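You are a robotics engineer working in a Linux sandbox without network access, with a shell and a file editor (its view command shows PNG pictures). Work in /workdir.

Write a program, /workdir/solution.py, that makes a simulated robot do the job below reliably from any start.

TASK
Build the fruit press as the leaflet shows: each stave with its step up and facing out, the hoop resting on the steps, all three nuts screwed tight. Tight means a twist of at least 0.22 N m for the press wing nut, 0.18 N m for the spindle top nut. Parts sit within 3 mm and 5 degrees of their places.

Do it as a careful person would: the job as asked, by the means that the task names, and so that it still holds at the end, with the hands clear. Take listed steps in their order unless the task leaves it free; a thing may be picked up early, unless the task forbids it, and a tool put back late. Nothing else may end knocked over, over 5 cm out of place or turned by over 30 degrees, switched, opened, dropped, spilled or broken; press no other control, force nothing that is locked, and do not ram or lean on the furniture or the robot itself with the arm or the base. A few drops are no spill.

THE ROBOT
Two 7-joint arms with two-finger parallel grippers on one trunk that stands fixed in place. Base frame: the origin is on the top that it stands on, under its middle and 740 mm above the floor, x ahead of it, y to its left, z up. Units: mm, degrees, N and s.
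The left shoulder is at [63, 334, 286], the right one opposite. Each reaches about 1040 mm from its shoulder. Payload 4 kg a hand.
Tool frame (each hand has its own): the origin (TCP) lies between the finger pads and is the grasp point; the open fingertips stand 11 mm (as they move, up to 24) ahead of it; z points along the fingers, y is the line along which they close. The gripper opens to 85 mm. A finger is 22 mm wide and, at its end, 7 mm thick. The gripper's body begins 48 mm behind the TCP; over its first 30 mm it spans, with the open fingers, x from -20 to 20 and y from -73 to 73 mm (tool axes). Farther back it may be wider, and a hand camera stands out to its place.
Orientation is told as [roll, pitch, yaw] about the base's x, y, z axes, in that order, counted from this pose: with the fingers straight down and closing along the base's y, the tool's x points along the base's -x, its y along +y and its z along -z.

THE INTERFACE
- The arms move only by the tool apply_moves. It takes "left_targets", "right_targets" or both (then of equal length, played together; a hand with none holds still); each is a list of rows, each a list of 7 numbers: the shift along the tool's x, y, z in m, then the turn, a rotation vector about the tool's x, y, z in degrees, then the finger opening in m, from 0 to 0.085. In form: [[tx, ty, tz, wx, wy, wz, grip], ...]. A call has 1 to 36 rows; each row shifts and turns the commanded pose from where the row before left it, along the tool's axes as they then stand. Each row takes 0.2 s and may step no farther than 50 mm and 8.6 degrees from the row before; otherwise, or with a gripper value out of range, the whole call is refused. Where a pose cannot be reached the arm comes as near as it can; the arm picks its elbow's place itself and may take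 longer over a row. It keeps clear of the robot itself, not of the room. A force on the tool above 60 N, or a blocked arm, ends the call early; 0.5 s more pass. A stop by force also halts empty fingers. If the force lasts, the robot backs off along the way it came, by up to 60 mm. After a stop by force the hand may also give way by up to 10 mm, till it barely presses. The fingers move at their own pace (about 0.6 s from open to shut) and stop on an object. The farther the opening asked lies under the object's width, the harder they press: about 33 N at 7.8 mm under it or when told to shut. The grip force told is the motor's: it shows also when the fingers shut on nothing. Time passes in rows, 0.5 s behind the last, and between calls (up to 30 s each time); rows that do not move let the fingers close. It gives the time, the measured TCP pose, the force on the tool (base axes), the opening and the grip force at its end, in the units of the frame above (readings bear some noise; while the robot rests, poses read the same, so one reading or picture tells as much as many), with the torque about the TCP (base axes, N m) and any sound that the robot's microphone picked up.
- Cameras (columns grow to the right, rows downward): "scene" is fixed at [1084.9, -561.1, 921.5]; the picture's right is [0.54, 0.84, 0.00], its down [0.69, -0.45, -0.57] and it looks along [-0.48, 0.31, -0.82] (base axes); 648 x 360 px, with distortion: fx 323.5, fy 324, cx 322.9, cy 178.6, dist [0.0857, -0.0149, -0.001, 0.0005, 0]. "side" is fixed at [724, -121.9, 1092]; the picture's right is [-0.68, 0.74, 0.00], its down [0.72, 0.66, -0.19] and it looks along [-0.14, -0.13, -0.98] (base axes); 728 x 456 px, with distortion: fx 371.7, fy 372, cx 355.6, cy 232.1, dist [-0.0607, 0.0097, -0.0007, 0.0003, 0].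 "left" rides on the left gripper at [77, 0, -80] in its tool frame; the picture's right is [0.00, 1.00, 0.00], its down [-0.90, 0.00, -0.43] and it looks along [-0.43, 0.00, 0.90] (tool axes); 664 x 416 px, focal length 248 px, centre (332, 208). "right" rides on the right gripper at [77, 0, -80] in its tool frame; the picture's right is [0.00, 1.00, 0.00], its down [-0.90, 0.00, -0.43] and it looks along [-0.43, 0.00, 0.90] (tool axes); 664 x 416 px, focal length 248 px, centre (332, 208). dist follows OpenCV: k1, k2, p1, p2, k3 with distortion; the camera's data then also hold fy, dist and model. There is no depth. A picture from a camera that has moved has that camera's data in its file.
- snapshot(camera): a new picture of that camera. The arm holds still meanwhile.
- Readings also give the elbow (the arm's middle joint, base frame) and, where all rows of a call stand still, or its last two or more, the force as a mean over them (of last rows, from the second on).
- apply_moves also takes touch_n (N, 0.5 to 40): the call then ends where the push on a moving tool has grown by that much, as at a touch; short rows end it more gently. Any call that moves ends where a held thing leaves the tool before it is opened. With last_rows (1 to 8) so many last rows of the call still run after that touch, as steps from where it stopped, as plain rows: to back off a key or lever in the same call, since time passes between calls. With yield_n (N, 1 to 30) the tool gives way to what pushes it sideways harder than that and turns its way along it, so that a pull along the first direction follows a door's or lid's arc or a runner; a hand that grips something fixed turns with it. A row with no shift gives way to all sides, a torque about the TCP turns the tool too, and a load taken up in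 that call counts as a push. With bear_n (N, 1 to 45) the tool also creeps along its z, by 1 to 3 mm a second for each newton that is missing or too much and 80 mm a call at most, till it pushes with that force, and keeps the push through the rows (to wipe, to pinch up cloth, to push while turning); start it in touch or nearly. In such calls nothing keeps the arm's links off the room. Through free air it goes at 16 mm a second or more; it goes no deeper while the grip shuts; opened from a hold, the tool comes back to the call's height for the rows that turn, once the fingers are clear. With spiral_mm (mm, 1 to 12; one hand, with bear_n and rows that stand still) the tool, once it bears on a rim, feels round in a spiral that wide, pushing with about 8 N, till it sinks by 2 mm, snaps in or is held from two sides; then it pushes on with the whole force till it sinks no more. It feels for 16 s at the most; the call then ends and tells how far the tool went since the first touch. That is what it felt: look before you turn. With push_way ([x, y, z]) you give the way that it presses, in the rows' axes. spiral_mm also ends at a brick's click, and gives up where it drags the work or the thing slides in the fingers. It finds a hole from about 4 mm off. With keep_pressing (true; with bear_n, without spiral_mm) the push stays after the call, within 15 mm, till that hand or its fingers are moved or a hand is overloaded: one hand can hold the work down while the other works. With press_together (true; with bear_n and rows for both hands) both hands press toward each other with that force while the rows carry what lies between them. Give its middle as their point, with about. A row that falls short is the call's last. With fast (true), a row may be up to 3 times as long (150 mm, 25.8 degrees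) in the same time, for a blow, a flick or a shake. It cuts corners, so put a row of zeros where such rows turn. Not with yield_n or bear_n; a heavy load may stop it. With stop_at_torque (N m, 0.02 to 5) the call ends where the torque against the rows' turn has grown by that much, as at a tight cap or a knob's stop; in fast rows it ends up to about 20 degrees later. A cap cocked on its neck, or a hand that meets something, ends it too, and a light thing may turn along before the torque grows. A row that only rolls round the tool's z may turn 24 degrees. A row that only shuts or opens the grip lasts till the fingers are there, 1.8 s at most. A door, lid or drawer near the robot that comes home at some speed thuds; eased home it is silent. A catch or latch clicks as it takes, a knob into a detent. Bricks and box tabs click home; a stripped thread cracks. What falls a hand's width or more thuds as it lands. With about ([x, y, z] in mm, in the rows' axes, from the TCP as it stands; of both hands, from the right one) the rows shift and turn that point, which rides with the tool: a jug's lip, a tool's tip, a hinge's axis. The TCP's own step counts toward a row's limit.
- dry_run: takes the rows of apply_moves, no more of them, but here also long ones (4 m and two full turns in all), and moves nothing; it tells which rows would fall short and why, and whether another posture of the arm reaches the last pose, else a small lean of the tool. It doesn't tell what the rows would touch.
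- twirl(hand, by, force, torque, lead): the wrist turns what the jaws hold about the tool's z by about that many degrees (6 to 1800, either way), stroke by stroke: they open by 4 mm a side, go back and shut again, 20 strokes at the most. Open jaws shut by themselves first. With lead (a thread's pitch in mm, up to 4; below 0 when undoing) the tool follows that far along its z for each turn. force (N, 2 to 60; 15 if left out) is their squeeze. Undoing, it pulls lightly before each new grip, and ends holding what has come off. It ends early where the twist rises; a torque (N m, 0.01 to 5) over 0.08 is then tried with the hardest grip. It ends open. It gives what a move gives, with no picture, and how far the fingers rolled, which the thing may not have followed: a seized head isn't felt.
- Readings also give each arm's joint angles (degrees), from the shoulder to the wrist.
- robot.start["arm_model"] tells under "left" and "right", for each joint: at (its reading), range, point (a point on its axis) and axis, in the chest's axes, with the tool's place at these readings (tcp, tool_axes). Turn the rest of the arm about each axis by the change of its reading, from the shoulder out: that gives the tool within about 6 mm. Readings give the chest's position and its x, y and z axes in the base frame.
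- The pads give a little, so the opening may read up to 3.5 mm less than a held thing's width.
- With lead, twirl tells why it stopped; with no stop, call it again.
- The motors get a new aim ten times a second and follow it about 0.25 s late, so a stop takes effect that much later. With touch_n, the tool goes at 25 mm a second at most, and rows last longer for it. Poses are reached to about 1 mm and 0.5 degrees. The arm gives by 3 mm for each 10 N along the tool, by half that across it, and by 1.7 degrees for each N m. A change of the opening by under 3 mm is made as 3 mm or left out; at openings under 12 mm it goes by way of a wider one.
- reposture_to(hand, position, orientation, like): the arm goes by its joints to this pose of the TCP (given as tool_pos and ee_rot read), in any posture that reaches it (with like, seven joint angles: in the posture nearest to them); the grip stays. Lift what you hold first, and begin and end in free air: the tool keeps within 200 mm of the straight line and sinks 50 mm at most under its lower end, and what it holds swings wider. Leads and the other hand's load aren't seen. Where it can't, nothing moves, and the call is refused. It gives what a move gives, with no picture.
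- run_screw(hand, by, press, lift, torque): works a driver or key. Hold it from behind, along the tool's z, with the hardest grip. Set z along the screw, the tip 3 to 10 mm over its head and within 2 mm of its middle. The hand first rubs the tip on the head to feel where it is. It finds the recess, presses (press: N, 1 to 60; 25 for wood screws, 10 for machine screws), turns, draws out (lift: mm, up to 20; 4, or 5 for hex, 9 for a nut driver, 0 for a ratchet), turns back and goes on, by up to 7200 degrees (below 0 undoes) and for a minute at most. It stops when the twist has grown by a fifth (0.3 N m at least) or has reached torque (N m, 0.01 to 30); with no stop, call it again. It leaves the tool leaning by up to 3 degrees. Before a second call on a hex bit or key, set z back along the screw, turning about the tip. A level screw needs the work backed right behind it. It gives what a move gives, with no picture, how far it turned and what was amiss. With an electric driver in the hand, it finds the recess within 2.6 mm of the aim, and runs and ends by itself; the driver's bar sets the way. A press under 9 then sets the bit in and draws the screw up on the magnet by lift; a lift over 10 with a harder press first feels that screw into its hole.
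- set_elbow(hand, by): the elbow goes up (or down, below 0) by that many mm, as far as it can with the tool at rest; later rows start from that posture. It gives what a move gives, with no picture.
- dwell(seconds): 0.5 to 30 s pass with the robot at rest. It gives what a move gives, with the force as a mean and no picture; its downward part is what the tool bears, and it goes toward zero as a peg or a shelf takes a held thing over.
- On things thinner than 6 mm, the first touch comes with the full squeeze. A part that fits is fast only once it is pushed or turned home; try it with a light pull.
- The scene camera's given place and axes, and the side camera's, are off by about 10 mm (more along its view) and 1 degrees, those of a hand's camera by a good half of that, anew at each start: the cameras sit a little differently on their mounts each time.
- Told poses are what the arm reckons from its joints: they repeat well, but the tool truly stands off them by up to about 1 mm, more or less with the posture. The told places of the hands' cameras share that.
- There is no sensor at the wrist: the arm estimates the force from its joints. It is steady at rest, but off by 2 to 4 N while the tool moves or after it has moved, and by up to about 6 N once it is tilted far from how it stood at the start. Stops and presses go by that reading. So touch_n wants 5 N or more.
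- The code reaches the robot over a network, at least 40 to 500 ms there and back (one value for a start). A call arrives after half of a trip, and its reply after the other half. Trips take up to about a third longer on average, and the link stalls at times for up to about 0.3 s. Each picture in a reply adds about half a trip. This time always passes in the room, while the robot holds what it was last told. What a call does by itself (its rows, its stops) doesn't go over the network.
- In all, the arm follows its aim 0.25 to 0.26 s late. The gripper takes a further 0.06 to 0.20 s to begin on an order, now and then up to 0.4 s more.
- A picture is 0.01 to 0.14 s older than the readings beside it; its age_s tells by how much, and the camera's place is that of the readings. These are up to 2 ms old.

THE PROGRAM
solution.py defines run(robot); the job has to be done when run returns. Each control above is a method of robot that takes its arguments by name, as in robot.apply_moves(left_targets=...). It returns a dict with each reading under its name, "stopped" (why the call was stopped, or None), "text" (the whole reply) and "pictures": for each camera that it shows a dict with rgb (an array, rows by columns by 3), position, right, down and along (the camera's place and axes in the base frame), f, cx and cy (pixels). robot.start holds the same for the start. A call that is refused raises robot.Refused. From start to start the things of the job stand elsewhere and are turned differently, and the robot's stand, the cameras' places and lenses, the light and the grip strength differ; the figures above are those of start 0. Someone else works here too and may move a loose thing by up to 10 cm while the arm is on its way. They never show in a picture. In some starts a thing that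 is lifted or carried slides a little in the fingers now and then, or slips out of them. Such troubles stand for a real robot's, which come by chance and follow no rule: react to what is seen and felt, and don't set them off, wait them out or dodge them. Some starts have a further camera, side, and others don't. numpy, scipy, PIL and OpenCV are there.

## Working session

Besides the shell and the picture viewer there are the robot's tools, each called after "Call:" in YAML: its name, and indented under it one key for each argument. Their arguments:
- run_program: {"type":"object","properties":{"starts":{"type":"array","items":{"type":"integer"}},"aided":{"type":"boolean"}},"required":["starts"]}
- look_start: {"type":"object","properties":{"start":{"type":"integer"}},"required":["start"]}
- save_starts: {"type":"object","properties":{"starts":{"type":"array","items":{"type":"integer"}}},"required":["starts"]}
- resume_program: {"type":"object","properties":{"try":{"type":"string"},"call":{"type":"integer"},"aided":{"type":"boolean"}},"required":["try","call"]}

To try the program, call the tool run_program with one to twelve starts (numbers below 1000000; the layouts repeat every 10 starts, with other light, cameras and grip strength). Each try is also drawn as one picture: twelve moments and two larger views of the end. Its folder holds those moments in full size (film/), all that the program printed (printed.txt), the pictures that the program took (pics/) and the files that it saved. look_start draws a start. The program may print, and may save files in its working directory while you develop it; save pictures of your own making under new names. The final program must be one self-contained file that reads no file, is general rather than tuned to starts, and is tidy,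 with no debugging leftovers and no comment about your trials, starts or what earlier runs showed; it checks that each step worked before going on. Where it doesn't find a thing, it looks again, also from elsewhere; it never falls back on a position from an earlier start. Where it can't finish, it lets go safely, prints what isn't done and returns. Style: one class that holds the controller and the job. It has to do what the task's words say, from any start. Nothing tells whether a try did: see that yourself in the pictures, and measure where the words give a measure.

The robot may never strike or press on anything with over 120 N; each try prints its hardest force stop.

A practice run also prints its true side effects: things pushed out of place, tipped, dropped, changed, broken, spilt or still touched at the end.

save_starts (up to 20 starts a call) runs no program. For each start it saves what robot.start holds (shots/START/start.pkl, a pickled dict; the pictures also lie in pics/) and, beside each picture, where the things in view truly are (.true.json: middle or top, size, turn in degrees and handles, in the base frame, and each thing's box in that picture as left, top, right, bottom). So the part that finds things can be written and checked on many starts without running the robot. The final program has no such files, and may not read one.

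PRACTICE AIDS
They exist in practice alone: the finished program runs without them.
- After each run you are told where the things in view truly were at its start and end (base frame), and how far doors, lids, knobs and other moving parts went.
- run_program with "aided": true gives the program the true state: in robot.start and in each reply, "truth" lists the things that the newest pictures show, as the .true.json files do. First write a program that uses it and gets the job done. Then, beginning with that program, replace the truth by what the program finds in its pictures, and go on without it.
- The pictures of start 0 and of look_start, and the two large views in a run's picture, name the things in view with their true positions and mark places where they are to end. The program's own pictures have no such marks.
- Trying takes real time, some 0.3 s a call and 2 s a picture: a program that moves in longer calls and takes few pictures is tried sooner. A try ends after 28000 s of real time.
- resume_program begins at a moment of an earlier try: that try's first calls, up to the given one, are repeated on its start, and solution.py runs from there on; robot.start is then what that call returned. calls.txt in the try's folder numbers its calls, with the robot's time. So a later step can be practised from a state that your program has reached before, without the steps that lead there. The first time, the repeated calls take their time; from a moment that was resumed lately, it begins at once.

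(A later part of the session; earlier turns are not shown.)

```bash
cd /workdir && cat src/d_grips.py && sed -n 1,300p src/e_control.py
```

```text
# ---------------------------------------------------------------- the things, and how to know, hold and fit them

LIFT = 30.0


def make_thing(name, s, colour=None, middle=(0, 0, 0), girth=0, rests=(), tumbles=(), lookalikes=(), slack=0):
    """A thing on the table.

    Its colour shows within `girth` of the point `middle`, on a long thing `slack` farther. It mostly lies in one of
    the turns `rests`, and after a fall in any of `tumbles`; `lookalikes` are turns that change its looks but little.
    While it has a carrier, it rides along at the pose `berth` in the carrier's frame.
    """
    return Record(name=name, shape=s, colour=colour, middle=np.array(middle, float), girth=girth, rests=rests,
                  tumbles=tumbles, lookalikes=[about(middle, R) for R in lookalikes], pose=None, carrier=None,
                  berth=None, slack=slack, radius=np.linalg.norm(corners(s)[:, :2], axis=1).max())


def make_part(thing, grips, twins, stands, seat, first_touch, lift, cradles=(), torque=0.0, rack=None, berth=None):
    """A thing that goes into the press, at the pose `seat` in the base's frame.

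    It is brought `lift` above its seat and meets the press `first_touch` above it; a nut is tightened
    to `torque`. Its twins are the turns that leave it as it was, its stands the ways to set it down on
    the table, its cradles the places on the rack where it lies without rolling. Leads are poses
    where it may lie, and it is `sure` while its pose needs no closer look.
    """
    vars(thing).update(grips=grips, twins=np.array([about(thing.middle, R) for R in twins]), cradles=cradles,
                       stands=[grounded(thing.shape, T) for T in stands], seat=seat, first_touch=first_touch,
                       lift=lift, torque=torque, tight=not torque, carrier=rack, berth=berth, leads=[], sure=bool(rack))
    return thing


def pinches(centre, closing, approach, width, tilts, bites, slides=(0,), spare=7.0, steepest=180, cost=0.0):
    """Grips across `closing`, tilted about it, whose fingertips pass the centre by each bite.

    A grip holds the tool's pose in the part's frame. Deep grips amid the pads cost least.
    Those tilted by no more than `steepest` are final: they will do for fitting the part.
    """
    grips = []
    for tilt, bite, slide, side in product(tilts, bites, slides, (1, -1)):
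        z = turn(closing, tilt)[:3, :3] @ approach
        x = np.cross(side * closing, z)
        grips.append(Record(pose=frame(np.add(centre, (bite - fingertip(width)) * z + slide * x), z, x), width=width,
                            opening=min(width + 2 * spare, WIDE), rough=False,
                            cost=cost + (max(bites) - bite) / (np.ptp(bites) + 2) * 2 + abs(slide) * 0.15,
                            final=abs(tilt) <= steepest and (steepest > 0 or slide == 0)))
    return grips


def rough_grips(part):
    """Grips from all sides on the part as it lies. Those cost least that meet it deep and at opposite points."""
    grips, balls = [], outline_balls(part.shape, 2)
    for R in attitudes(16, spun(15, 180)):
        axes = (inverse(part.pose) @ R @ DOWN)[:3, :3]
        points = (balls[:, :3] - part.middle) @ axes
        for slide, bite in product(both_ways(0, 8, 15), (6, 3, 0)) if R[2, 2] > 0.6 else ():
            between = (np.abs(points[:, 0] - slide) < 11.5) & (points[:, 2] < bite)
            if between.sum() > 8:
                reaches = [side * points[between, 1] + balls[between, 3] - 1 for side in (1, -1)]
                a, b = (points[between][reach > reach.max() - 1.5].mean(axis=0) for reach in reaches)
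                width = 2 * np.ceil((reaches[0].max() + reaches[1].max()) / 2)
                cost = (4 * np.hypot(*(a - b)[::2]) / max(width, 4) + abs(slide) / 10
                        + max(0, 5 - bite + max(a[2], b[2])) / 2)
                if cost < 3.5 and width < 60:
                    centre = part.middle + axes @ (slide, (reaches[0].max() - reaches[1].max()) / 2, 0)
                    grips += pinches(centre, axes[:, 1], axes[:, 2], width, (0,), (bite,), (0,), 4, -1, cost)
    for grip in grips:
        grip.rough = True
    return grips


def combined(first, then):
    return [B @ A for A, B in product(first, then)]


def leans(axis, *angles):
    return [turn(axis, angle) for angle in angles]


def make_fixtures():
    return [make_thing("base", base_shape(), "red", (0, 0, 30), 90, spun(10), lookalikes=leans(Z, 180)),
            make_thing("rack", rack_shape(), "blue", (0, -5, MAT_TOP), 135, spun(8)),
            make_thing("mat", box(270, 280, 0, MAT_TOP, step=6), "blue", (0, 0, MAT_TOP), 135, spun(5, 180)),
            make_thing("leaflet", leaflet_shape(), "white", (0, 76, 132), 150, spun(6))]


def make_ring():
    thing = make_thing("ring", ring_shape(), "iron", (0, 0, 12), 62, spun(9, 180), attitudes(20, spun(20, 180)),
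                       spun(36, 180)[1:])
    grips = [grip for a in range(36, 145, 9) for grip in pinches(
        50.8 * heading(a) + 11 * Z, heading(a), -Z, 24.5, both_ways(0, 10, 18, 26, 34), (8, 6, 4, 2), spare=8)]
    return make_part(thing, grips, spun(180), spun(30, 180), shift(z=PAN_FLOOR), POST_TOP - PAN_FLOOR, 190)


def make_stave(rack, berth):
    lying = combined(combined(spun(90, 180), leans(X, 90)), spun(10, 180))
    thing = make_thing("stave", stave_shape(), "oak", (0, 0, 51), 22, spun(15, 180) + lying,
                       attitudes(15, spun(45, 180)), [turn(axis, 180) for axis in (X, Y, Z)], 28)
    grips = pinches((0, 0, 80), Y, -Z, 12, both_ways(0, 8, 16, 24, 32), (22, 14, 7), both_ways(0, 4), spare=6)
    for closing, width in ((X, 24), (Y, 12)):
        grips += pinches((0, 0, 66), closing, -Z, width, both_ways(45, 60), (5, 2), both_ways(0, 7), 6, -1, 2)
    return make_part(thing, grips, spun(360), spun(30), None, RING_HEIGHT, 110, rack=rack, berth=berth)


def make_hoop():
    thing = make_thing("hoop", tube(52, 55.8, 0, HOOP_HEIGHT), "red", (0, 0, HOOP_HEIGHT / 2), 60, spun(360),
                       attitudes(15, spun(360)))
    grips = pinches((53.5, 0, 22), X, -Z, 4, both_ways(0, 10, 20, 30, 40), (16, 10, 6, 3), steepest=20)
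    return make_part(thing, grips, combined(spun(20), leans(X, 0, 180)), spun(360), shift(z=PAN_FLOOR + STAVE_STEP),
                     STAVE_HEIGHT - STAVE_STEP, 95)


def make_plunger():
    thing = make_thing("plunger", plunger_shape(), "oak", (0, 0, 15), 39, spun(360), attitudes(12, spun(360)))
    grips = (pinches((0, 0, 82), Y, -Z, 26, both_ways(0, 15, 30, 40, 50, 60), (14, 9), spare=6, steepest=15)
             + pinches((0, 0, 50), Y, -Z, 26, both_ways(45, 60, 75), (12, 7), steepest=-1, cost=2))
    return make_part(thing, grips, spun(20), spun(360), shift(z=PAN_FLOOR), STAVE_STEP + HOOP_HEIGHT, 185)


def make_beam(rack):
    thing = make_thing("beam", beam_shape(), "oak", (0, 0, 8), 40, combined(leans(X, 0, 90, -90), spun(6, 180)),
                       attitudes(20, spun(15, 180)))
    grips = [grip for closing in (X, Y)
             for grip in pinches((0, 0, 66), closing, -Z, 10, both_ways(0, 10, 20, 30), (4.5,), spare=10)]
    grips += pinches((0, 0, 42), X, -Z, 16.2, both_ways(45, 60, 75), (9, 5), steepest=-1, cost=2)
    return make_part(thing, grips, spun(180), [], shift(z=POST_SHOULDER), 36, 55, [RACK_REST], 0, rack, RACK_REST)


def make_wing_nut(x):
    thing = make_thing("wing nut", wing_nut_shape(), "brass", (0, 0, 10), 16,
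                       combined(leans(X, 90), spun(20)) + spun(20, 180), attitudes(20, spun(20, 180)))
    wing_tips = pinches((0, 0, 15.5), X, -Z, 42, range(-170, 181, 10), (9, 6, 4, 2.5), both_ways(0, 4, 7.5), steepest=0)
    between_wings = pinches((0, 0, 8.6), Z, -Y, 17.2, range(-60, 61, 10), (6.5, 4, 2), (0,), 5, -1, 1.5)
    hub_faces = pinches((0, 0, 5.5), Z, -Y, 11, range(-50, 51, 10), (-2, -3.6), both_ways(0, 4, 7), 5, -1, 4.5)
    cradles = [shift(*slot[:2, 3], RAIL_TOP + 6.3) @ lean @ turn(Z, 90) @ shift(z=-5.5)
               for slot in RACK_SLOTS for lean in leans(Y, 90, -90)]
    return make_part(thing, wing_tips + between_wings + hub_faces, spun(180),
                     combined(leans(X, *both_ways(0, 18, 90)), spun(30, 180)), shift(x, 0, POST_SHOULDER + BEAM_HEIGHT),
                     POST_TOP - POST_SHOULDER - BEAM_HEIGHT, 45, cradles, 0.35)


def make_bar():
    thing = make_thing("bar", bar_shape(), "red", (0, 0, BAR_HEIGHT / 2), 15,
                       combined(combined(leans(X, 0, 90), leans(Y, 0, 14, -14)), spun(10, 180)),
                       combined(combined(leans(X, 0, 45, 90, 135), leans(Y, 0, 12, 24, 36, 48)), spun(10)))
    grips = (pinches((0, 0, 6), Y, -Z, 27.6, both_ways(0, 15, 30), (4, 2))
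             + pinches((0, 9, 6), X, -Z, 27.6, (-30, -45, -60), (4, 2, 0), both_ways(0, 4, 7), 6, -1, 2))
    return make_part(thing, grips, combined(spun(180), leans(X, 0, 180)), spun(30, 180),
                     shift(z=POST_SHOULDER + SQUARE_FOOT), SPINDLE_TOP - SQUARE_FOOT, 45)


def make_top_nut():
    lying = combined(leans(X, 90), spun(20))
    thing = make_thing("top nut", top_nut_shape(), "black", (0, 0, 10.5), 13, spun(360) + lying,
                       attitudes(20, spun(360)), leans(X, 180))
    grips = pinches((0, 0, 10.5), Y, -Z, 27, range(-165, 181, 15), (5.5, 3, 0.5), both_ways(0, 3, 7), steepest=0)
    return make_part(thing, grips, spun(30), spun(360) + combined(leans(X, 15, 90), spun(60)),
                     shift(z=POST_SHOULDER + SQUARE_FOOT + BAR_HEIGHT),
                     SPINDLE_TOP - SQUARE_FOOT - BAR_HEIGHT, 45, torque=0.3)


def heights_of(part):
    """How high the middle of the part may be, lying or standing."""
    return sorted({10, 22, max(22, part.middle[2] + 6)})


def is_round(part):
    return len(part.twins) > 10


def turning_grip(nut):
    return min((grip for grip in nut.grips if grip.final), key=lambda grip: grip.pose[2, 3])


def middle_of(thing, pose=None):
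    return place(thing.pose if pose is None else pose, thing.middle)


def settled(part, pose, ground):
    """The pose, made level and set on a surface where it very nearly is so, and not below the ground."""
    if is_round(part) and abs(pose[2, 2]) < 0.9:
        pose = frame(pose[:3, 3], pose[:3, 2], np.cross(Z, pose[:3, 2]))
    axis = max((*pose[:3, :3].T, *-pose[:3, :3].T), key=lambda axis: axis[2])
    if angle_between(axis, Z) < 2.5:
        pose = about(middle_of(part, pose), turn(swing(axis, Z))) @ pose
    foot = corners(part.shape, pose)[:, 2].min()
    surface = min((z for z in (0, MAT_TOP, BLOCK_TOP, RAIL_TOP, PAN_FLOOR) if z >= ground), key=lambda z: abs(z - foot))
    return lifted(pose, surface - foot) if foot < ground or abs(surface - foot) < 2.5 else pose


# ---------------------------------------------------------------- the controller and the job

class FruitPress:
    """Drives the robot, keeps track of where every thing lies, and builds the press.

    A step that goes wrong raises RuntimeError, after which the part is looked for and tried again.
    """

    def __init__(self, robot):
        self.robot = robot
        self.readings = robot.start
        self.arms = {hand: make_arm(robot.start, hand) for hand in HANDS}
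        self.aims = {hand: self.tool(hand) for hand in HANDS}
        self.openings = dict.fromkeys(HANDS, WIDE)
        self.mounts = {hand: find_mount(make_view(robot.start["pictures"][hand])) for hand in HANDS}
        self.tables, self.dead_ends = {}, {hand: [] for hand in HANDS}
        self.hand, self.held, self.floor = "right", None, 0.0
        self.base, self.rack, self.mat, self.leaflet = self.fixtures = make_fixtures()
        self.ring = make_ring()
        self.staves = [make_stave(self.rack, berth) for berth in RACK_SLOTS]
        self.upper_parts = [make_hoop(), make_plunger(), make_beam(self.rack), make_wing_nut(-POST_X),
                            make_wing_nut(POST_X), make_bar(), make_top_nut()]
        self.parts = [self.ring, *self.staves, *self.upper_parts]
        self.stand = make_thing("robot", stand_shape(self.arms.values()))
        self.stand.pose = np.eye(4)
        self.things = [self.stand, *self.fixtures, *self.parts]

    # ------------------------------------------------------------ readings and plain moves

    def reading(self, name, hand=None):
        return np.array(self.readings[f"{hand or self.hand}_{name}"], float)

    def tool(self, hand=None):
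        roll, pitch, yaw = self.reading("ee_rot", hand)
        return shift(*self.reading("tool_pos", hand)) @ turn(Z, yaw) @ turn(Y, pitch) @ turn(X, roll) @ DOWN

    @property
    def aim(self):
        return self.aims[self.hand]

    @property
    def arm(self):
        return self.arms[self.hand]

    def call(self, control, **arguments):
        try:
            reply = getattr(self.robot, control)(**arguments)
        except self.robot.Refused as refusal:
            raise RuntimeError(f"the robot refused: {refusal}") from refusal
        if "right_tool_pos" in reply:
            self.readings = reply
            if self.held:
                self.held.pose = self.tool() @ self.held.in_hand
        return reply

    def play(self, way, openings=None, **options):
        """Send the tool through these poses, one a row. Tells whether all rows ran."""
        openings = np.broadcast_to(self.openings[self.hand] if openings is None else openings, len(way))
        start = self.aim
        steps = [inverse(A) @ B for A, B in zip([start, *way], way)]
        rows = [[*map(float, S[:3, 3] / 1000), *map(float, rotation_vector(S)), float(opening) / 1000]
                for S, opening in zip(steps, openings)]
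        for first in range(0, len(rows), 36):
            reply = self.call("apply_moves", **{f"{self.hand}_targets": rows[first:first + 36]}, **options)
            last = min(first + 36, len(rows)) - 1
            self.aims[self.hand], self.openings[self.hand] = way[last], float(openings[last])
            if reply["stopped"] or "out of reach" in reply["text"]:
                self.aims[self.hand] = tool = self.tool()
                if "on the row's line" in reply["text"]:
                    line = through(start, way, stride=0.25, angle=0.25)
                    self.aims[self.hand] = min(line, key=lambda T: sum(apart(T, tool)))
                return False
        return True

    def slide(self, *poses, speed=120.0, **options):
        """Straight through these poses, at this many mm a second."""
        return self.play(through(self.aim, poses, stride=speed / 5), **options)

    def rise(self, height):
        return self.slide(within_reach(self.arm, lifted(self.aim, height)[None], NEAREST, FARTHEST)[0])

    def set_fingers(self, opening):
        return self.play([self.aim], opening)

    def squeeze(self, grip):
        """Shut the fingers hard. Tells whether they hold a thing of the grip's width, or with a rough grip of any."""
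        shut = self.set_fingers(0 if grip.rough else max(grip.width - 11, 0))
        if grip.rough:
            grip.width = max(float(self.reading("finger_gap")), 4)
        return shut and self.gripping(grip.width)

    def gripping(self, width):
        return self.reading("finger_force") > 10 and -min(4.5, width - 1.5) < self.reading("finger_gap") - width < 2.5

    # ------------------------------------------------------------ keeping clear

    def gaps(self, balls, ignore=(), enough=20.0):
        """For each set of balls, its least distance to the table and the things on it."""
        return np.minimum((balls[..., 2] - balls[..., 3]).min(axis=1) - self.floor, self.thing_gaps(balls, ignore, enough))

    def thing_gaps(self, balls, ignore, enough):
        things = [t for t in self.things if t.pose is not None and not any(t is u for u in (self.held, *ignore))]
        return np.min([np.full(len(balls), enough), *(gaps_to(t.shape, t.pose, balls, enough) for t in things)], axis=0)

    def load_balls(self):
        """The working hand and what it holds, in the tool's frame."""
        balls = hand_balls(self.reading("finger_gap"))
        if self.held:
            balls = np.vstack([balls, place_balls(self.held.in_hand[None], outline_balls(self.held.shape))[0]])
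        return balls

    def arm_gaps(self, hand, postures):
        """How far the arm keeps from the things, and arm and hand from the other arm, once that is idle."""
        def arm_and_hand(arm, postures):
            outline = np.array([(0, 0, z, 75) for z in (-40, -150, -250)] + [(60, 0, -130, 55)], float)
            return np.hstack([arm_balls(arm, postures), place_balls(arm_chain(arm, postures)[0], outline)])

        other = self.arms[OTHER[hand]]
        idle = self.reading("joint angles", OTHER[hand])[None] if hand == self.hand else rest_posture(other)
        mine = arm_and_hand(self.arms[hand], postures)
        between = [np.linalg.norm(mine[..., :3] - ball[:3], axis=2) - mine[..., 3] - ball[3]
                   for ball in arm_and_hand(other, idle)[0]]
        return np.min([self.gaps(mine[:, 2:18], enough=30), self.thing_gaps(mine[:, :2], [self.stand], 30),
                       np.min(between, axis=(0, 2))], axis=0)

    def find_route(self, goal, then=(), swivel=np.inf):
        """A clear way of rows to the goal and on through `then`, that ends with the elbow swivelled no farther."""
        def clear(way):
            poses = through(start, way, stride=14, angle=4)
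            away = (np.linalg.norm(poses[:, None, :2, 3] - ends[:, :2, 3], axis=2)
                    + 60 * np.linalg.norm(poses[:, None, :3, :3] - ends[:, :3, :3], axis=(2, 3)))
            return (self.gaps(place_balls(poses, balls)) >= np.minimum(margins + 0.2 * away, 14).min(axis=1)).all()

        arm, start, balls, posture = self.arm, self.aim, self.load_balls(), self.reading("joint angles")
        ends = np.array([start, goal])
        spans = np.linalg.norm(stretch(arm, ends), axis=1)
        margins = np.clip(self.gaps(place_balls(ends, balls)) - 1.5, (-np.inf, -1), 8)
        least_leeway = min(4, leeway(arm, posture[None])[0] - 1)
        least_gap = min(8, self.arm_gaps(self.hand, posture[None])[0] - 6)
        detours = [(ends[:, 2, 3].max() + rise, aside) for aside in (0, 120, -120) for rise in (0, 45, 90, 140, 200, 270)]
        for (height, aside), long_way in product([(None, 0), *detours], (False, True)):
            if height is None:
                way = blend(start, goal, long_way=long_way)
            else:
                A, B = (lifted(T, height - T[2, 3]) for T in ends)
                level_leg = blend(A, B, long_way=long_way)
                bow = np.sin(np.linspace(0, np.pi, len(level_leg) + 1)[1:, None])
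                level_leg[:, :3, 3] += aside * bow * unit(np.cross(Z, B[:3, 3] - A[:3, 3]))
                way = np.concatenate([blend(start, A), level_leg, blend(B, goal)])
            way = within_reach(arm, way, min(NEAREST + 15, *spans), max(FARTHEST - 15, *spans))
            way = through(start, [*way[:-1], goal], stride=48, angle=8.4)
            postures = track(arm, posture, [*way, *through(goal, [goal, *then])])
            if (leeway(arm, postures).min() > least_leeway and abs(postures[-1, 2]) < swivel
                    and self.arm_gaps(self.hand, postures).min() > least_gap and clear(way)):
                return way
        return None

    def swing_to(self, posture):
        """Go by the joints to this posture, if that way is clear."""
        postures = np.linspace(self.reading("joint angles"), posture, 40)
        tools = arm_chain(self.arm, postures)[0]
        if (leeway(self.arm, postures[-1:])[0] < 5 or self.arm_gaps(self.hand, postures).min() < 8
                or self.gaps(place_balls(tools, self.load_balls()), enough=30).min() < 25):
            return False
        goal = tools[-1]
        angles = Rotation.from_matrix((goal @ DOWN)[:3, :3]).as_euler("ZYX", degrees=True)[::-1]
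        try:
            reply = self.call("reposture_to", hand=self.hand, position=goal[:3, 3].tolist(),
                              orientation=angles.tolist(), like=posture.tolist())
        except RuntimeError:
            return False
        self.aims[self.hand] = goal if max(apart(goal, self.tool())) < 2 else self.tool()
        if reply["stopped"]:
            raise RuntimeError("the arm was stopped on its way")
        return True

    def raised(self, pose, height):
        """The pose, raised to this height at least and well within the arm's reach."""
        return within_reach(self.arm, lifted(pose, max(0, height - pose[2, 3]))[None], 300, 690)[0]

    def travel(self, goal, opening=None, then=()):
        """Go to the goal through free air, in a posture from which the poses `then` can be reached."""
        def swing_above_goal(height):
            last, *back = [*then[::-1], goal, self.raised(goal, height)]
            return self.swing_to(track(self.arm, elbow_up(self.arm, last[None])[0], through(last, back))[-1])

        if max(apart(self.aim, self.tool())) > 3:
            self.aims[self.hand] = self.tool()
        if opening is not None and opening < self.openings[self.hand]:
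            self.set_fingers(opening)
        way = self.find_route(goal, then, 35 if len(then) else 55)
        for height, swivel in ((150, 35), (250, 45), (340, 60), (420, 90)):
            if way is None and not any(swing_above_goal(h) for h in (180, 260, 340, 420)):
                up = self.find_route(self.raised(self.aim, height))
                if up is not None and not self.play(up):
                    raise RuntimeError("the hand was stopped on its way")
            if way is None:
                way = self.find_route(goal, then, swivel)
        if way is None:
            raise RuntimeError("found no clear way for the hand")
        if not self.play(way):
            raise RuntimeError("the hand was stopped on its way")
        if opening is not None and opening > self.openings[self.hand]:
            self.set_fingers(opening)

    def change_to(self, hand):
        """Put the working hand out of the way and go on with this one."""
        if hand != self.hand:
            self.travel(rest_pose(self.arm))
            self.swing_to(rest_posture(self.arm)[0])
            self.hand = hand

    # ------------------------------------------------------------ keeping track of the things

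    def riders(self, thing):
        return [rider for rider in self.parts if rider.carrier is thing]

    def loaded(self, thing):
        """The shape of the thing and all that rides on it."""
        riders = [moved(rider.shape, rider.berth) for rider in self.riders(thing)]
        return join(thing.shape, *riders) if riders else thing.shape

    def set_pose(self, thing, pose):
        thing.pose = pose
        if thing.carrier:
            thing.berth = inverse(thing.carrier.pose) @ pose
        for rider in self.riders(thing):
            rider.pose = None if pose is None else pose @ rider.berth

    def known(self, thing):
        """All else whose place is known."""
        return [t for t in self.things if t.pose is not None and t is not thing and t.carrier is not thing]

    def others(self, thing):
        return [(t.shape, t.pose) for t in self.known(thing)]

    def outline(self, things, margin):
        """Points that ring these things at this distance, seen from above."""
        points = np.vstack([corners(thing.shape, thing.pose)[:, :2] for thing in things])
        return (points[ConvexHull(points).vertices, None] + circle(margin, 8)).reshape(-1, 2)

    def settle(self, part, pose):
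        """The pose as the part would rest there, on the table or on one of the mats."""
        on_mat = any(outside(corners(t.shape, t.pose), middle_of(part, pose)) < -part.radius for t in (self.rack, self.mat))
        return settled(part, pose, MAT_TOP * on_mat)

    def refit(self, thing, views, spread, reaches=(5, 3, 2, 1.5), axes=None):
        """Bring the thing's pose in line with these views. Tells whether they show it there."""
        result = fit(self.loaded(thing), thing.pose, views, spread, reaches, self.others(thing), axes)
        if result.share > SEEN:
            self.set_pose(thing, result.pose)
        return result.share > SEEN

    # ------------------------------------------------------------ looking and finding

    def look(self):
        picture = self.call("snapshot", camera=self.hand)["pictures"][self.hand]
        view = make_view(picture, self.mounts[self.hand], self.tables.get(self.hand))
        mask_fingers(view, self.reading("finger_gap"))
        return view

    def viewpoints(self, hand, point, eyes, views):
        """Tool poses that put the hand's camera at these eyes, each with its merit, the best first."""
        arm = self.arms[hand]
        tools = np.array([frame(eye, point - eye, heading(a)) for eye in eyes for a in range(0, 360, 30)])
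        tools = tools @ turn(X, -6) @ inverse(CAMERA)
        spans = np.linalg.norm(stretch(arm, tools), axis=1)
        tools = tools[(tools[:, 2, 2] < -0.45) & (spans > NEAREST + 10) & (spans < FARTHEST)]
        if not len(tools):
            return []
        postures = elbow_up(arm, tools)
        sides = unit((tools @ CAMERA)[:, :3, 3] - point)
        merit = 40 * sides[:, 2] - 0.06 * np.abs(postures - self.reading("joint angles", hand)).sum(axis=1)
        for view in views:
            merit -= 60 * np.maximum(0.6 - np.linalg.norm(sides - unit(view.pose[:3, 3] - point), axis=1), 0)
        clear = ((leeway(arm, postures) > 12) & (self.arm_gaps(hand, postures) > 20)
                 & (self.gaps(place_balls(tools, hand_balls(WIDE)), enough=30) > 25))
        return [Record(hand=hand, pose=tools[i], merit=merit[i] - (0 if hand == self.hand else 25))
                for i in sorted(np.nonzero(clear)[0], key=lambda i: -merit[i])[:3]]

    def peek(self, thing, point, reach, views=()):
        """Look at this point of the thing from about this far, and from another side than these views did."""
        sides = np.array([turn(heading(a), slant)[:3, 2] for a in range(0, 360, 30) for slant in (8, 22, 36, 50)])
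        for eyes in (point + factor * reach * sides for factor in (1, 1.3, 1.7, 2.2)):
            for s, T in self.others(thing):
                free = [not hidden(s, T, eye, point[None])[0] for eye in eyes]
                eyes = eyes[free] if sum(free) > 3 else eyes
            places = [place for hand in HANDS for place in self.viewpoints(hand, point, eyes, views)]
            for place in sorted(places, key=lambda place: -place.merit):
                try:
                    self.change_to(place.hand)
                    self.travel(place.pose, WIDE)
                    return self.look()
                except RuntimeError as setback:
                    print(f"Looking from elsewhere: {setback}.")
        raise RuntimeError("found no place to look from")

    def two_views(self, thing, point, reach):
```

```bash
cd /workdir && sed -n 300,620p src/e_control.py
```

```text
    def two_views(self, thing, point, reach):
        first = self.peek(thing, point, reach)
        return [first, self.peek(thing, point, reach, [first])]

    def overview(self, count, slew):
        """Pictures from high above, taken clear of whatever may stand on the table."""
        self.travel(self.raised(self.aim, 400))
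        self.floor, views = UNSEEN_HEIGHT, []
        try:
            for pose in overview_poses(self.arm, slew)[:count]:
                try:
                    self.travel(pose, None if self.held else WIDE)
                    views.append(self.look())
                except RuntimeError as setback:
                    print(f"Leaving out a picture: {setback}.")
        finally:
            self.floor = 0.0
        if not views:
            raise RuntimeError("got no picture of the table")
        return views

    def find_fixtures(self, views):
        """Find the base, the rack, the mat and the leaflet, unless they still are where they were."""
        lost = [thing for thing in self.fixtures if thing.pose is None
                or fit(self.loaded(thing), thing.pose, views, (2, 2, 0, 0, 0, 1), (3, 2, 1.5)).share < FOUND]
        last_poses = [thing.pose for thing in lost]
        for thing in lost:
            self.set_pose(thing, None)
        for thing, last_pose in zip(lost, last_poses):
            area = circle(650, x=500) if self.base.pose is None else self.outline([self.base], 450)
            known = [t for t in self.known(thing) if t is not self.held]
            fits = [match(thing, self.loaded(thing), point, thing.rests, views, self.others(thing))
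                    for point in sightings(thing, views, area, thing.middle[2:], known)[:3]]
            self.set_pose(thing, likeliest(fits).pose if fits and likeliest(fits).share > SEEN else last_pose)

    def find_parts(self, views):
        """Get leads to all the parts that lie loose."""
        loose = [part for part in self.parts if not part.carrier and part is not self.held]
        for part in loose:
            part.pose, part.sure = None, False
        area = self.outline([self.base, self.rack, self.mat], 170)
        for part in loose:
            fits = []
            for point in sightings(part, views, area, heights_of(part), self.known(part))[:12]:
                fits.append(match(part, part.shape, point, part.rests, views, self.others(part)))
                if fits[-1].share > CLEAR:
                    break
            fits.sort(key=lambda result: -result.share)
            part.leads = [self.settle(part, result.pose) for result in fits[:3]]
            part.pose = part.leads[0] if fits and fits[0].share > FOUND else None

    def calibrate(self, views):
        """Settle how each hand's camera sits and what the table looks like to it, and find the fixtures."""
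        def remount(hand, mount):
            self.mounts[hand] = mount
            for view in views[hand]:
                view.pose, view.table = view.told @ mount, self.tables[hand]

        for hand in HANDS:
            self.tables[hand] = table_shade(views[hand])
            remount(hand, middle_pose([self.mounts[hand], *map(find_mount, views[hand])]))
        self.find_fixtures(views["right"] + views["left"])
        landmarks = [thing for thing in (self.base, self.rack) if thing.pose is not None]
        for hand in HANDS * 2 if landmarks else ():
            for thing in landmarks:
                self.refit(thing, views["right"] + views["left"], (3, 3, 0, 0, 0, 1), (3, 2, 1.5))
            scene = join(*[moved(self.loaded(thing), thing.pose) for thing in landmarks])
            remount(hand, trim_mount(self.mounts[hand], views[hand], scene))

    def first_survey(self):
        """Raise both hands, look over the table with each, and find all the things."""
        for self.hand in HANDS:
            self.travel(self.raised(self.aim, 400))
        views = {"left": self.overview(2, 0)}
        self.change_to("right")
        views["right"] = self.overview(6, 0)
        self.calibrate(views)
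        views = views["right"] + views["left"]
        for slew in (15, -15, None):
            missing = [thing.name for thing in self.fixtures if thing.pose is None]
            if not missing:
                return self.find_parts(views)
            if slew:
                views = self.overview(6, slew)
                self.find_fixtures(views)
        raise RuntimeError(f"cannot find the {' and the '.join(missing)}")

    def survey(self, slew=0.0, closer=False):
        """Look over the table again."""
        views = self.overview(6, slew)
        self.find_fixtures(views)
        if closer:
            for thing in (self.rack, self.base, self.mat):
                views += self.two_views(thing, middle_of(thing), 300)
        self.find_parts(views)

    def examine(self, part, lead, again=True):
        """Look closely for the part at or near the lead. Tells whether it is there."""
        def best_match(point, *fits):
            for turns in (part.rests, part.tumbles):
                fits += (match(part, part.shape, point, turns, views, self.others(part)),)
                if likeliest(fits).share > CLEAR and part.girth > 20:
                    break
            return likeliest(fits)

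        part.carrier, part.pose, point = None, lead, middle_of(part, lead)
        views = self.two_views(part, point, min(115 + 2 * np.ptp(corners(part.shape), axis=0).max() / 2, 260))
        best = best_match(point, fit(part.shape, lead, views, (3, 3, 2, 5, 5, 5), others=self.others(part)))
        if best.share > SEEN and distance(best.pose[:3, 3], (self.base.pose @ part.seat)[:3, 3]) < 9:
            best.share = CLEAR
        if best.share < CLEAR:
            points = sightings(part, views, circle(130, 24, *point[:2]), [*heights_of(part), 40], self.known(part))
            best = likeliest([best, *map(best_match, points[:2])])
        if again and best.share > SEEN and distance(middle_of(part, best.pose), point) > 25:
            return self.examine(part, self.settle(part, best.pose), False)
        part.sure = best.share > FOUND
        part.pose = self.settle(part, best.pose) if part.sure else None
        return part.sure

    def locate(self, part):
        """Follow the leads to the part, and get new ones while it is not found."""
        for slew, closer in ((0, False), (15, True), (None, False)):
            while part.leads:
                if self.examine(part, part.leads.pop(0)):
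                    part.leads = []
                    return
            if slew is not None:
                self.survey(slew, closer)
                part.leads = [part.pose] if part.carrier else part.leads
        raise RuntimeError("it is nowhere to be seen")

    # ------------------------------------------------------------ choosing grips

    def rate_grips(self, hand, part, poses, grips, lift):
        """How well each grip suits the part at each pose, when the hand comes and goes straight up and down."""
        arm = self.arms[hand]
        tools = (poses[:, None] @ np.array([grip.pose for grip in grips])).reshape(-1, 4, 4)
        which_pose, which_grip = np.divmod(np.arange(len(tools)), len(grips))
        tilts = np.degrees(np.arccos(np.clip(-tools[:, 2, 2], -1, 1)))
        live = np.nonzero(tilts < 73)[0]
        for height in (0, lift):
            span = np.linalg.norm(stretch(arm, lifted(tools[live], height)), axis=1)
            live = live[(span > NEAREST) & (span < FARTHEST)]
        scores = np.full(len(tools), -np.inf)
        for some in np.array_split(live, len(live) // 3000 + 1) if len(live) else ():
            postures = [elbow_up(arm, tools[some])]
            for height in np.linspace(0, lift, int(lift / 50) + 2)[1:]:
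                postures.append(follow(arm, postures[-1], lifted(tools[some], height)))
            free = np.min([leeway(arm, q) for q in postures], axis=0)
            clear = (free > 7) & (self.arm_gaps(hand, postures[0]) > 20)
            scores[some[clear]] = np.minimum(free[clear], 30) * 0.08
        scores -= np.array([grip.cost for grip in grips])[which_grip] + tilts * 0.025
        for dead_end in self.dead_ends[hand]:
            scores -= 2.5 * (np.linalg.norm((tools - dead_end) * (60, 60, 60, 1), axis=(1, 2)) < 45)
        room = np.full(len(tools), 5.0)
        for width, opening in {(grip.width, grip.opening) for grip in grips}:
            alike = np.array([(grip.width, grip.opening) == (width, opening) for grip in grips])[which_grip]
            alike = np.nonzero(alike & (scores > -np.inf))[0]
            shut, closing, wide = (hand_balls(gap) for gap in (width, width + 4, opening))
            rising = [(height, wide, 0.5) for height in np.linspace(0, lift, int(lift / 14) + 2)]
            for some in np.array_split(alike, len(alike) // 1500 + 1):
                for height, balls, from_part in [(0, shut, None), (0, closing, -0.3), *rising]:
                    some = some[room[some] > 1.5]
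                    raised = lifted(tools[some], height)
                    if balls is not closing:
                        room[some] = np.minimum(room[some], self.gaps(place_balls(raised, balls), [part], 5))
                    if from_part is not None and height < 60:
                        local = place_balls(inverse(poses)[which_pose[some]] @ raised, balls)
                        room[some[gaps_to(part.shape, np.eye(4), local, 2) < from_part]] = 0
        return np.where(room > 1.5, scores + np.sqrt(np.maximum(room, 0)) * 2 - 4.5, -np.inf).reshape(len(poses), -1)

    def rate_places(self, hand, part, places, usable, lift=LIFT):
        """For each place and usable grip, the best score among the part's twins, and that twin's pose."""
        poses = np.array(places)[:, None] @ part.twins
        scores = np.full((*poses.shape[:2], len(part.grips)), -np.inf)
        grips = [grip for grip, use in zip(part.grips, usable) if use]
        for some in np.array_split(np.arange(len(poses)), min(scores.size // 50000 + 1, len(poses))) if grips else ():
            rated = self.rate_grips(hand, part, poses[some].reshape(-1, 4, 4), grips, lift)
            scores[np.ix_(some, range(len(part.twins)), usable)] = rated.reshape(len(some), len(part.twins), -1)
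        scores -= 0 if hand == self.hand else 2.5
        return Record(scores=scores.max(axis=1), poses=poses[np.arange(len(poses))[:, None], scores.argmax(axis=1)])

    def spots(self, part):
        """Bare places amid the things on the table, where a part can be set down and gripped anew."""
        outline = np.vstack([(0, 0), self.outline([self.rack, self.mat, self.leaflet], 0)])
        points = grid(450, 20) + self.base.pose[:3, 3]
        points = points[outside(outline, points) < -15]
        balls = np.array([[(x, y, z, 0) for z in (4, 60, 120)] for x, y, _ in points])
        room = np.min([gaps_to(s, T, balls, 130) for s, T in self.others(part)], axis=0)
        spans = np.array([np.linalg.norm(points[:, :2] - arm.points[1, :2], axis=1) for arm in self.arms.values()])
        unease = np.maximum(np.abs(spans - 480) - 60, 0)
        merit = np.where(room > part.radius + 12, room, -np.inf) - np.linalg.norm(points - part.pose[:3, 3], axis=1) / 50
        return points[list({int((merit - 0.4 * u).argmax()) for u in (*unease, unease.max(axis=0))})]

    def stops(self, part):
        """The poses in which the part can be laid by, and what each of them costs."""
        cradles = [self.rack.pose @ T for T in part.cradles]
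        cradles = [T for T in cradles if self.gaps(np.array([[(*T[:2, 3], 45, 20)]]), [part, self.rack])[0] > 15]
        places = np.array(cradles + [shift(*spot) @ stand for spot in self.spots(part) for stand in part.stands])
        costs = [angle_between(T[:3, 2], Z) / 8 + (10 if i >= len(cradles) else 0) for i, T in enumerate(places)]
        return places, np.array(costs)

    def plan_rough(self, part):
        """The best move that takes the part, gripped anyhow, out of a tight corner to a bare place."""
        grips, moves = rough_grips(part), [Record(score=-np.inf)]
        lying = shift(*middle_of(part) * (-1, -1, 0)) @ part.pose
        places = np.array([grounded(part.shape, shift(*spot) @ R @ lying, height)
                           for spot in self.spots(part) for R in spun(45) for height in (1, 6)])
        for hand in HANDS if grips else ():
            picks = self.rate_grips(hand, part, part.pose[None], grips, LIFT)[0] - (hand != self.hand)
            best = np.argsort(-picks)[:12]
            scores = picks[best] + self.rate_grips(hand, part, places, [grips[i] for i in best], LIFT) / 4
            where, g = np.unravel_index(scores.argmax(), scores.shape)
            moves.append(Record(score=scores.max(), hand=hand, grip=grips[best[g]], final=False, source=part.pose,
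                                target=places[where]))
        return max(moves, key=lambda move: move.score)

    def plan(self, part):
        """The best move toward the part's seat: straight there, or to a stop on the way for a new grip."""
        def best_move(places, worths, final):
            scores = np.array([picks[hand].scores + places[hand].scores + worths for hand in HANDS])
            h, where, g = np.unravel_index(scores.argmax(), scores.shape)
            return Record(score=scores.max(), hand=HANDS[h], grip=part.grips[g], final=final,
                          source=picks[HANDS[h]].poses[0, g], target=places[HANDS[h]].poses[where, g])

        def usable(rated, worths):
            """For each hand, the best few grips of each kind."""
            scores = {hand: (rated[hand].scores + worths).max(axis=0) for hand in HANDS}
            few = max(3, 200 // (kinds.max() + 1))
            return {hand: np.array([score > -np.inf and (scores[hand][kinds == kind] > score).sum() < few
                                    for score, kind in zip(scores[hand], kinds)]) for hand in HANDS}

        def rate(places, usable, lift=LIFT):
            return {hand: self.rate_places(hand, part, places, usable[hand], lift) for hand in HANDS}

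        ways = np.array([(grip.width, *grip.pose[:3, 2], *grip.pose[:3, 0]) for grip in part.grips]).round(2)
        kinds = np.unique(ways, axis=0, return_inverse=True)[1].ravel()
        finals = dict.fromkeys(HANDS, np.array([grip.final for grip in part.grips]))
        anyhow = dict.fromkeys(HANDS, np.ones(len(part.grips), bool))
        picks = rate([part.pose], anyhow)
        ease = max(picks[hand].scores.max() for hand in HANDS)
        if ease < -6.5 and not part.carrier:
            move = self.plan_rough(part)
            if move.score > ease:
                return move
        goals = rate(self.base.pose @ part.seat @ spun(30 if part.torque else 180, 180), finals, part.lift)
        move, worths = best_move(goals, 0, True), 0
        places, costs = self.stops(part) if move.score < -7 and ease > -np.inf else ((), ())
        if len(places):
            stops = rate(places, usable(picks, 0))
            for _ in range(3):
                onward = rate(places, usable(goals, worths))
                worths = np.max([(onward[hand].scores + (goals[hand].scores + worths).max(axis=0)).max(axis=1)
                                 for hand in HANDS], axis=0)[:, None] - costs[:, None]
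                move = max(move, best_move(stops, worths, False), key=lambda move: move.score)
                best = np.argsort(-worths[:, 0])[:8]
                if move.score > -np.inf:
                    break
                goals, worths = rate(places[best], anyhow), worths[best]
        if move.score == -np.inf and ease > -np.inf:
            move = self.plan_rough(part)
        if move.score == -np.inf:
            part.sure, part.leads = False, [part.pose]
            raise RuntimeError("no grip brings it to its place")
        return move

    def deal_staves(self):
        """Give each slot the stave that a hand can best bring to it. Returns them in the order of the slots."""
        def scores(stave, lift):
            finals = np.array([grip.final for grip in stave.grips])
            return [self.rate_places(hand, stave, [stave.pose], finals, lift).scores[0] for hand in HANDS]

        picks, sets, seats = [scores(stave, LIFT) for stave in self.staves], [], self.ring.seat @ SLOTS
        for stave, seat in zip(self.staves, seats):
            stave.pose = self.base.pose @ seat
            sets.append(scores(stave, stave.lift))
        self.set_pose(self.rack, self.rack.pose)
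        best = (np.array(sets)[:, None] + np.array(picks)).max(axis=(2, 3))
        staves = [self.staves[i] for i in linear_sum_assignment(np.exp(-np.maximum(best, -30) / 2))[1]]
        for stave, seat in zip(staves, seats):
            stave.seat = seat
        return staves

    # ------------------------------------------------------------ taking, carrying and setting down

    def grasp(self, at, grip):
        """Go down to this tool pose with open fingers and shut them. Tells whether they hold something."""
        arrived = self.slide(lifted(at, LIFT), at, touch_n=10) or distance(self.aim[:3, 3], at[:3, 3]) < 3
        if arrived and self.squeeze(grip):
            return True
        self.set_fingers(grip.opening)
        self.rise(45)
        return False

    def fetch(self, part, move):
        """See that the part lies where it should, take it and lift it."""
        grip, at = move.grip, move.source @ move.grip.pose
        self.change_to(move.hand)
        self.set_pose(part, move.source)
        self.travel(within_reach(self.arm, lifted(at, 55)[None], NEAREST, FARTHEST)[0], grip.opening, then=[at])
        view, part.sure = self.look(), False
        if part.carrier and not self.refit(part.carrier, [view], (3, 3, 0, 0, 0, 1)):
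            raise RuntimeError("the rack is not where it was seen")
        spin = 0 if is_round(part) and abs(part.pose[2, 2]) > 0.9 else 3
        if not self.refit(part, [view], (3, 3, 0.2, 1, 1, spin), axes=shift(*middle_of(part))):
            raise RuntimeError("it is not where it was seen")
        at, part.leads = part.pose @ grip.pose, [part.pose]
        if not self.grasp(at, grip):
            raise RuntimeError("the fingers did not get hold of it")
        off = inverse(self.tool()) @ at
        part.in_hand = shift(off[0, 3], 0, off[2, 3]) @ turn(Y, rotation_vector(off)[1]) @ inverse(grip.pose)
        self.held, part.carrier, part.grip, part.source = part, None, grip, part.pose
        if not self.slide(lifted(at, LIFT)):
            raise RuntimeError("it did not come up with the hand")
        self.check_hold(self.look())

    def check_hold(self, view):
        """See how the part lies in the fingers, in which it may have slid down and swung."""
        part, tool = self.held, self.tool()
        if not self.gripping(part.grip.width):
            raise RuntimeError("it slipped out of the fingers")
```

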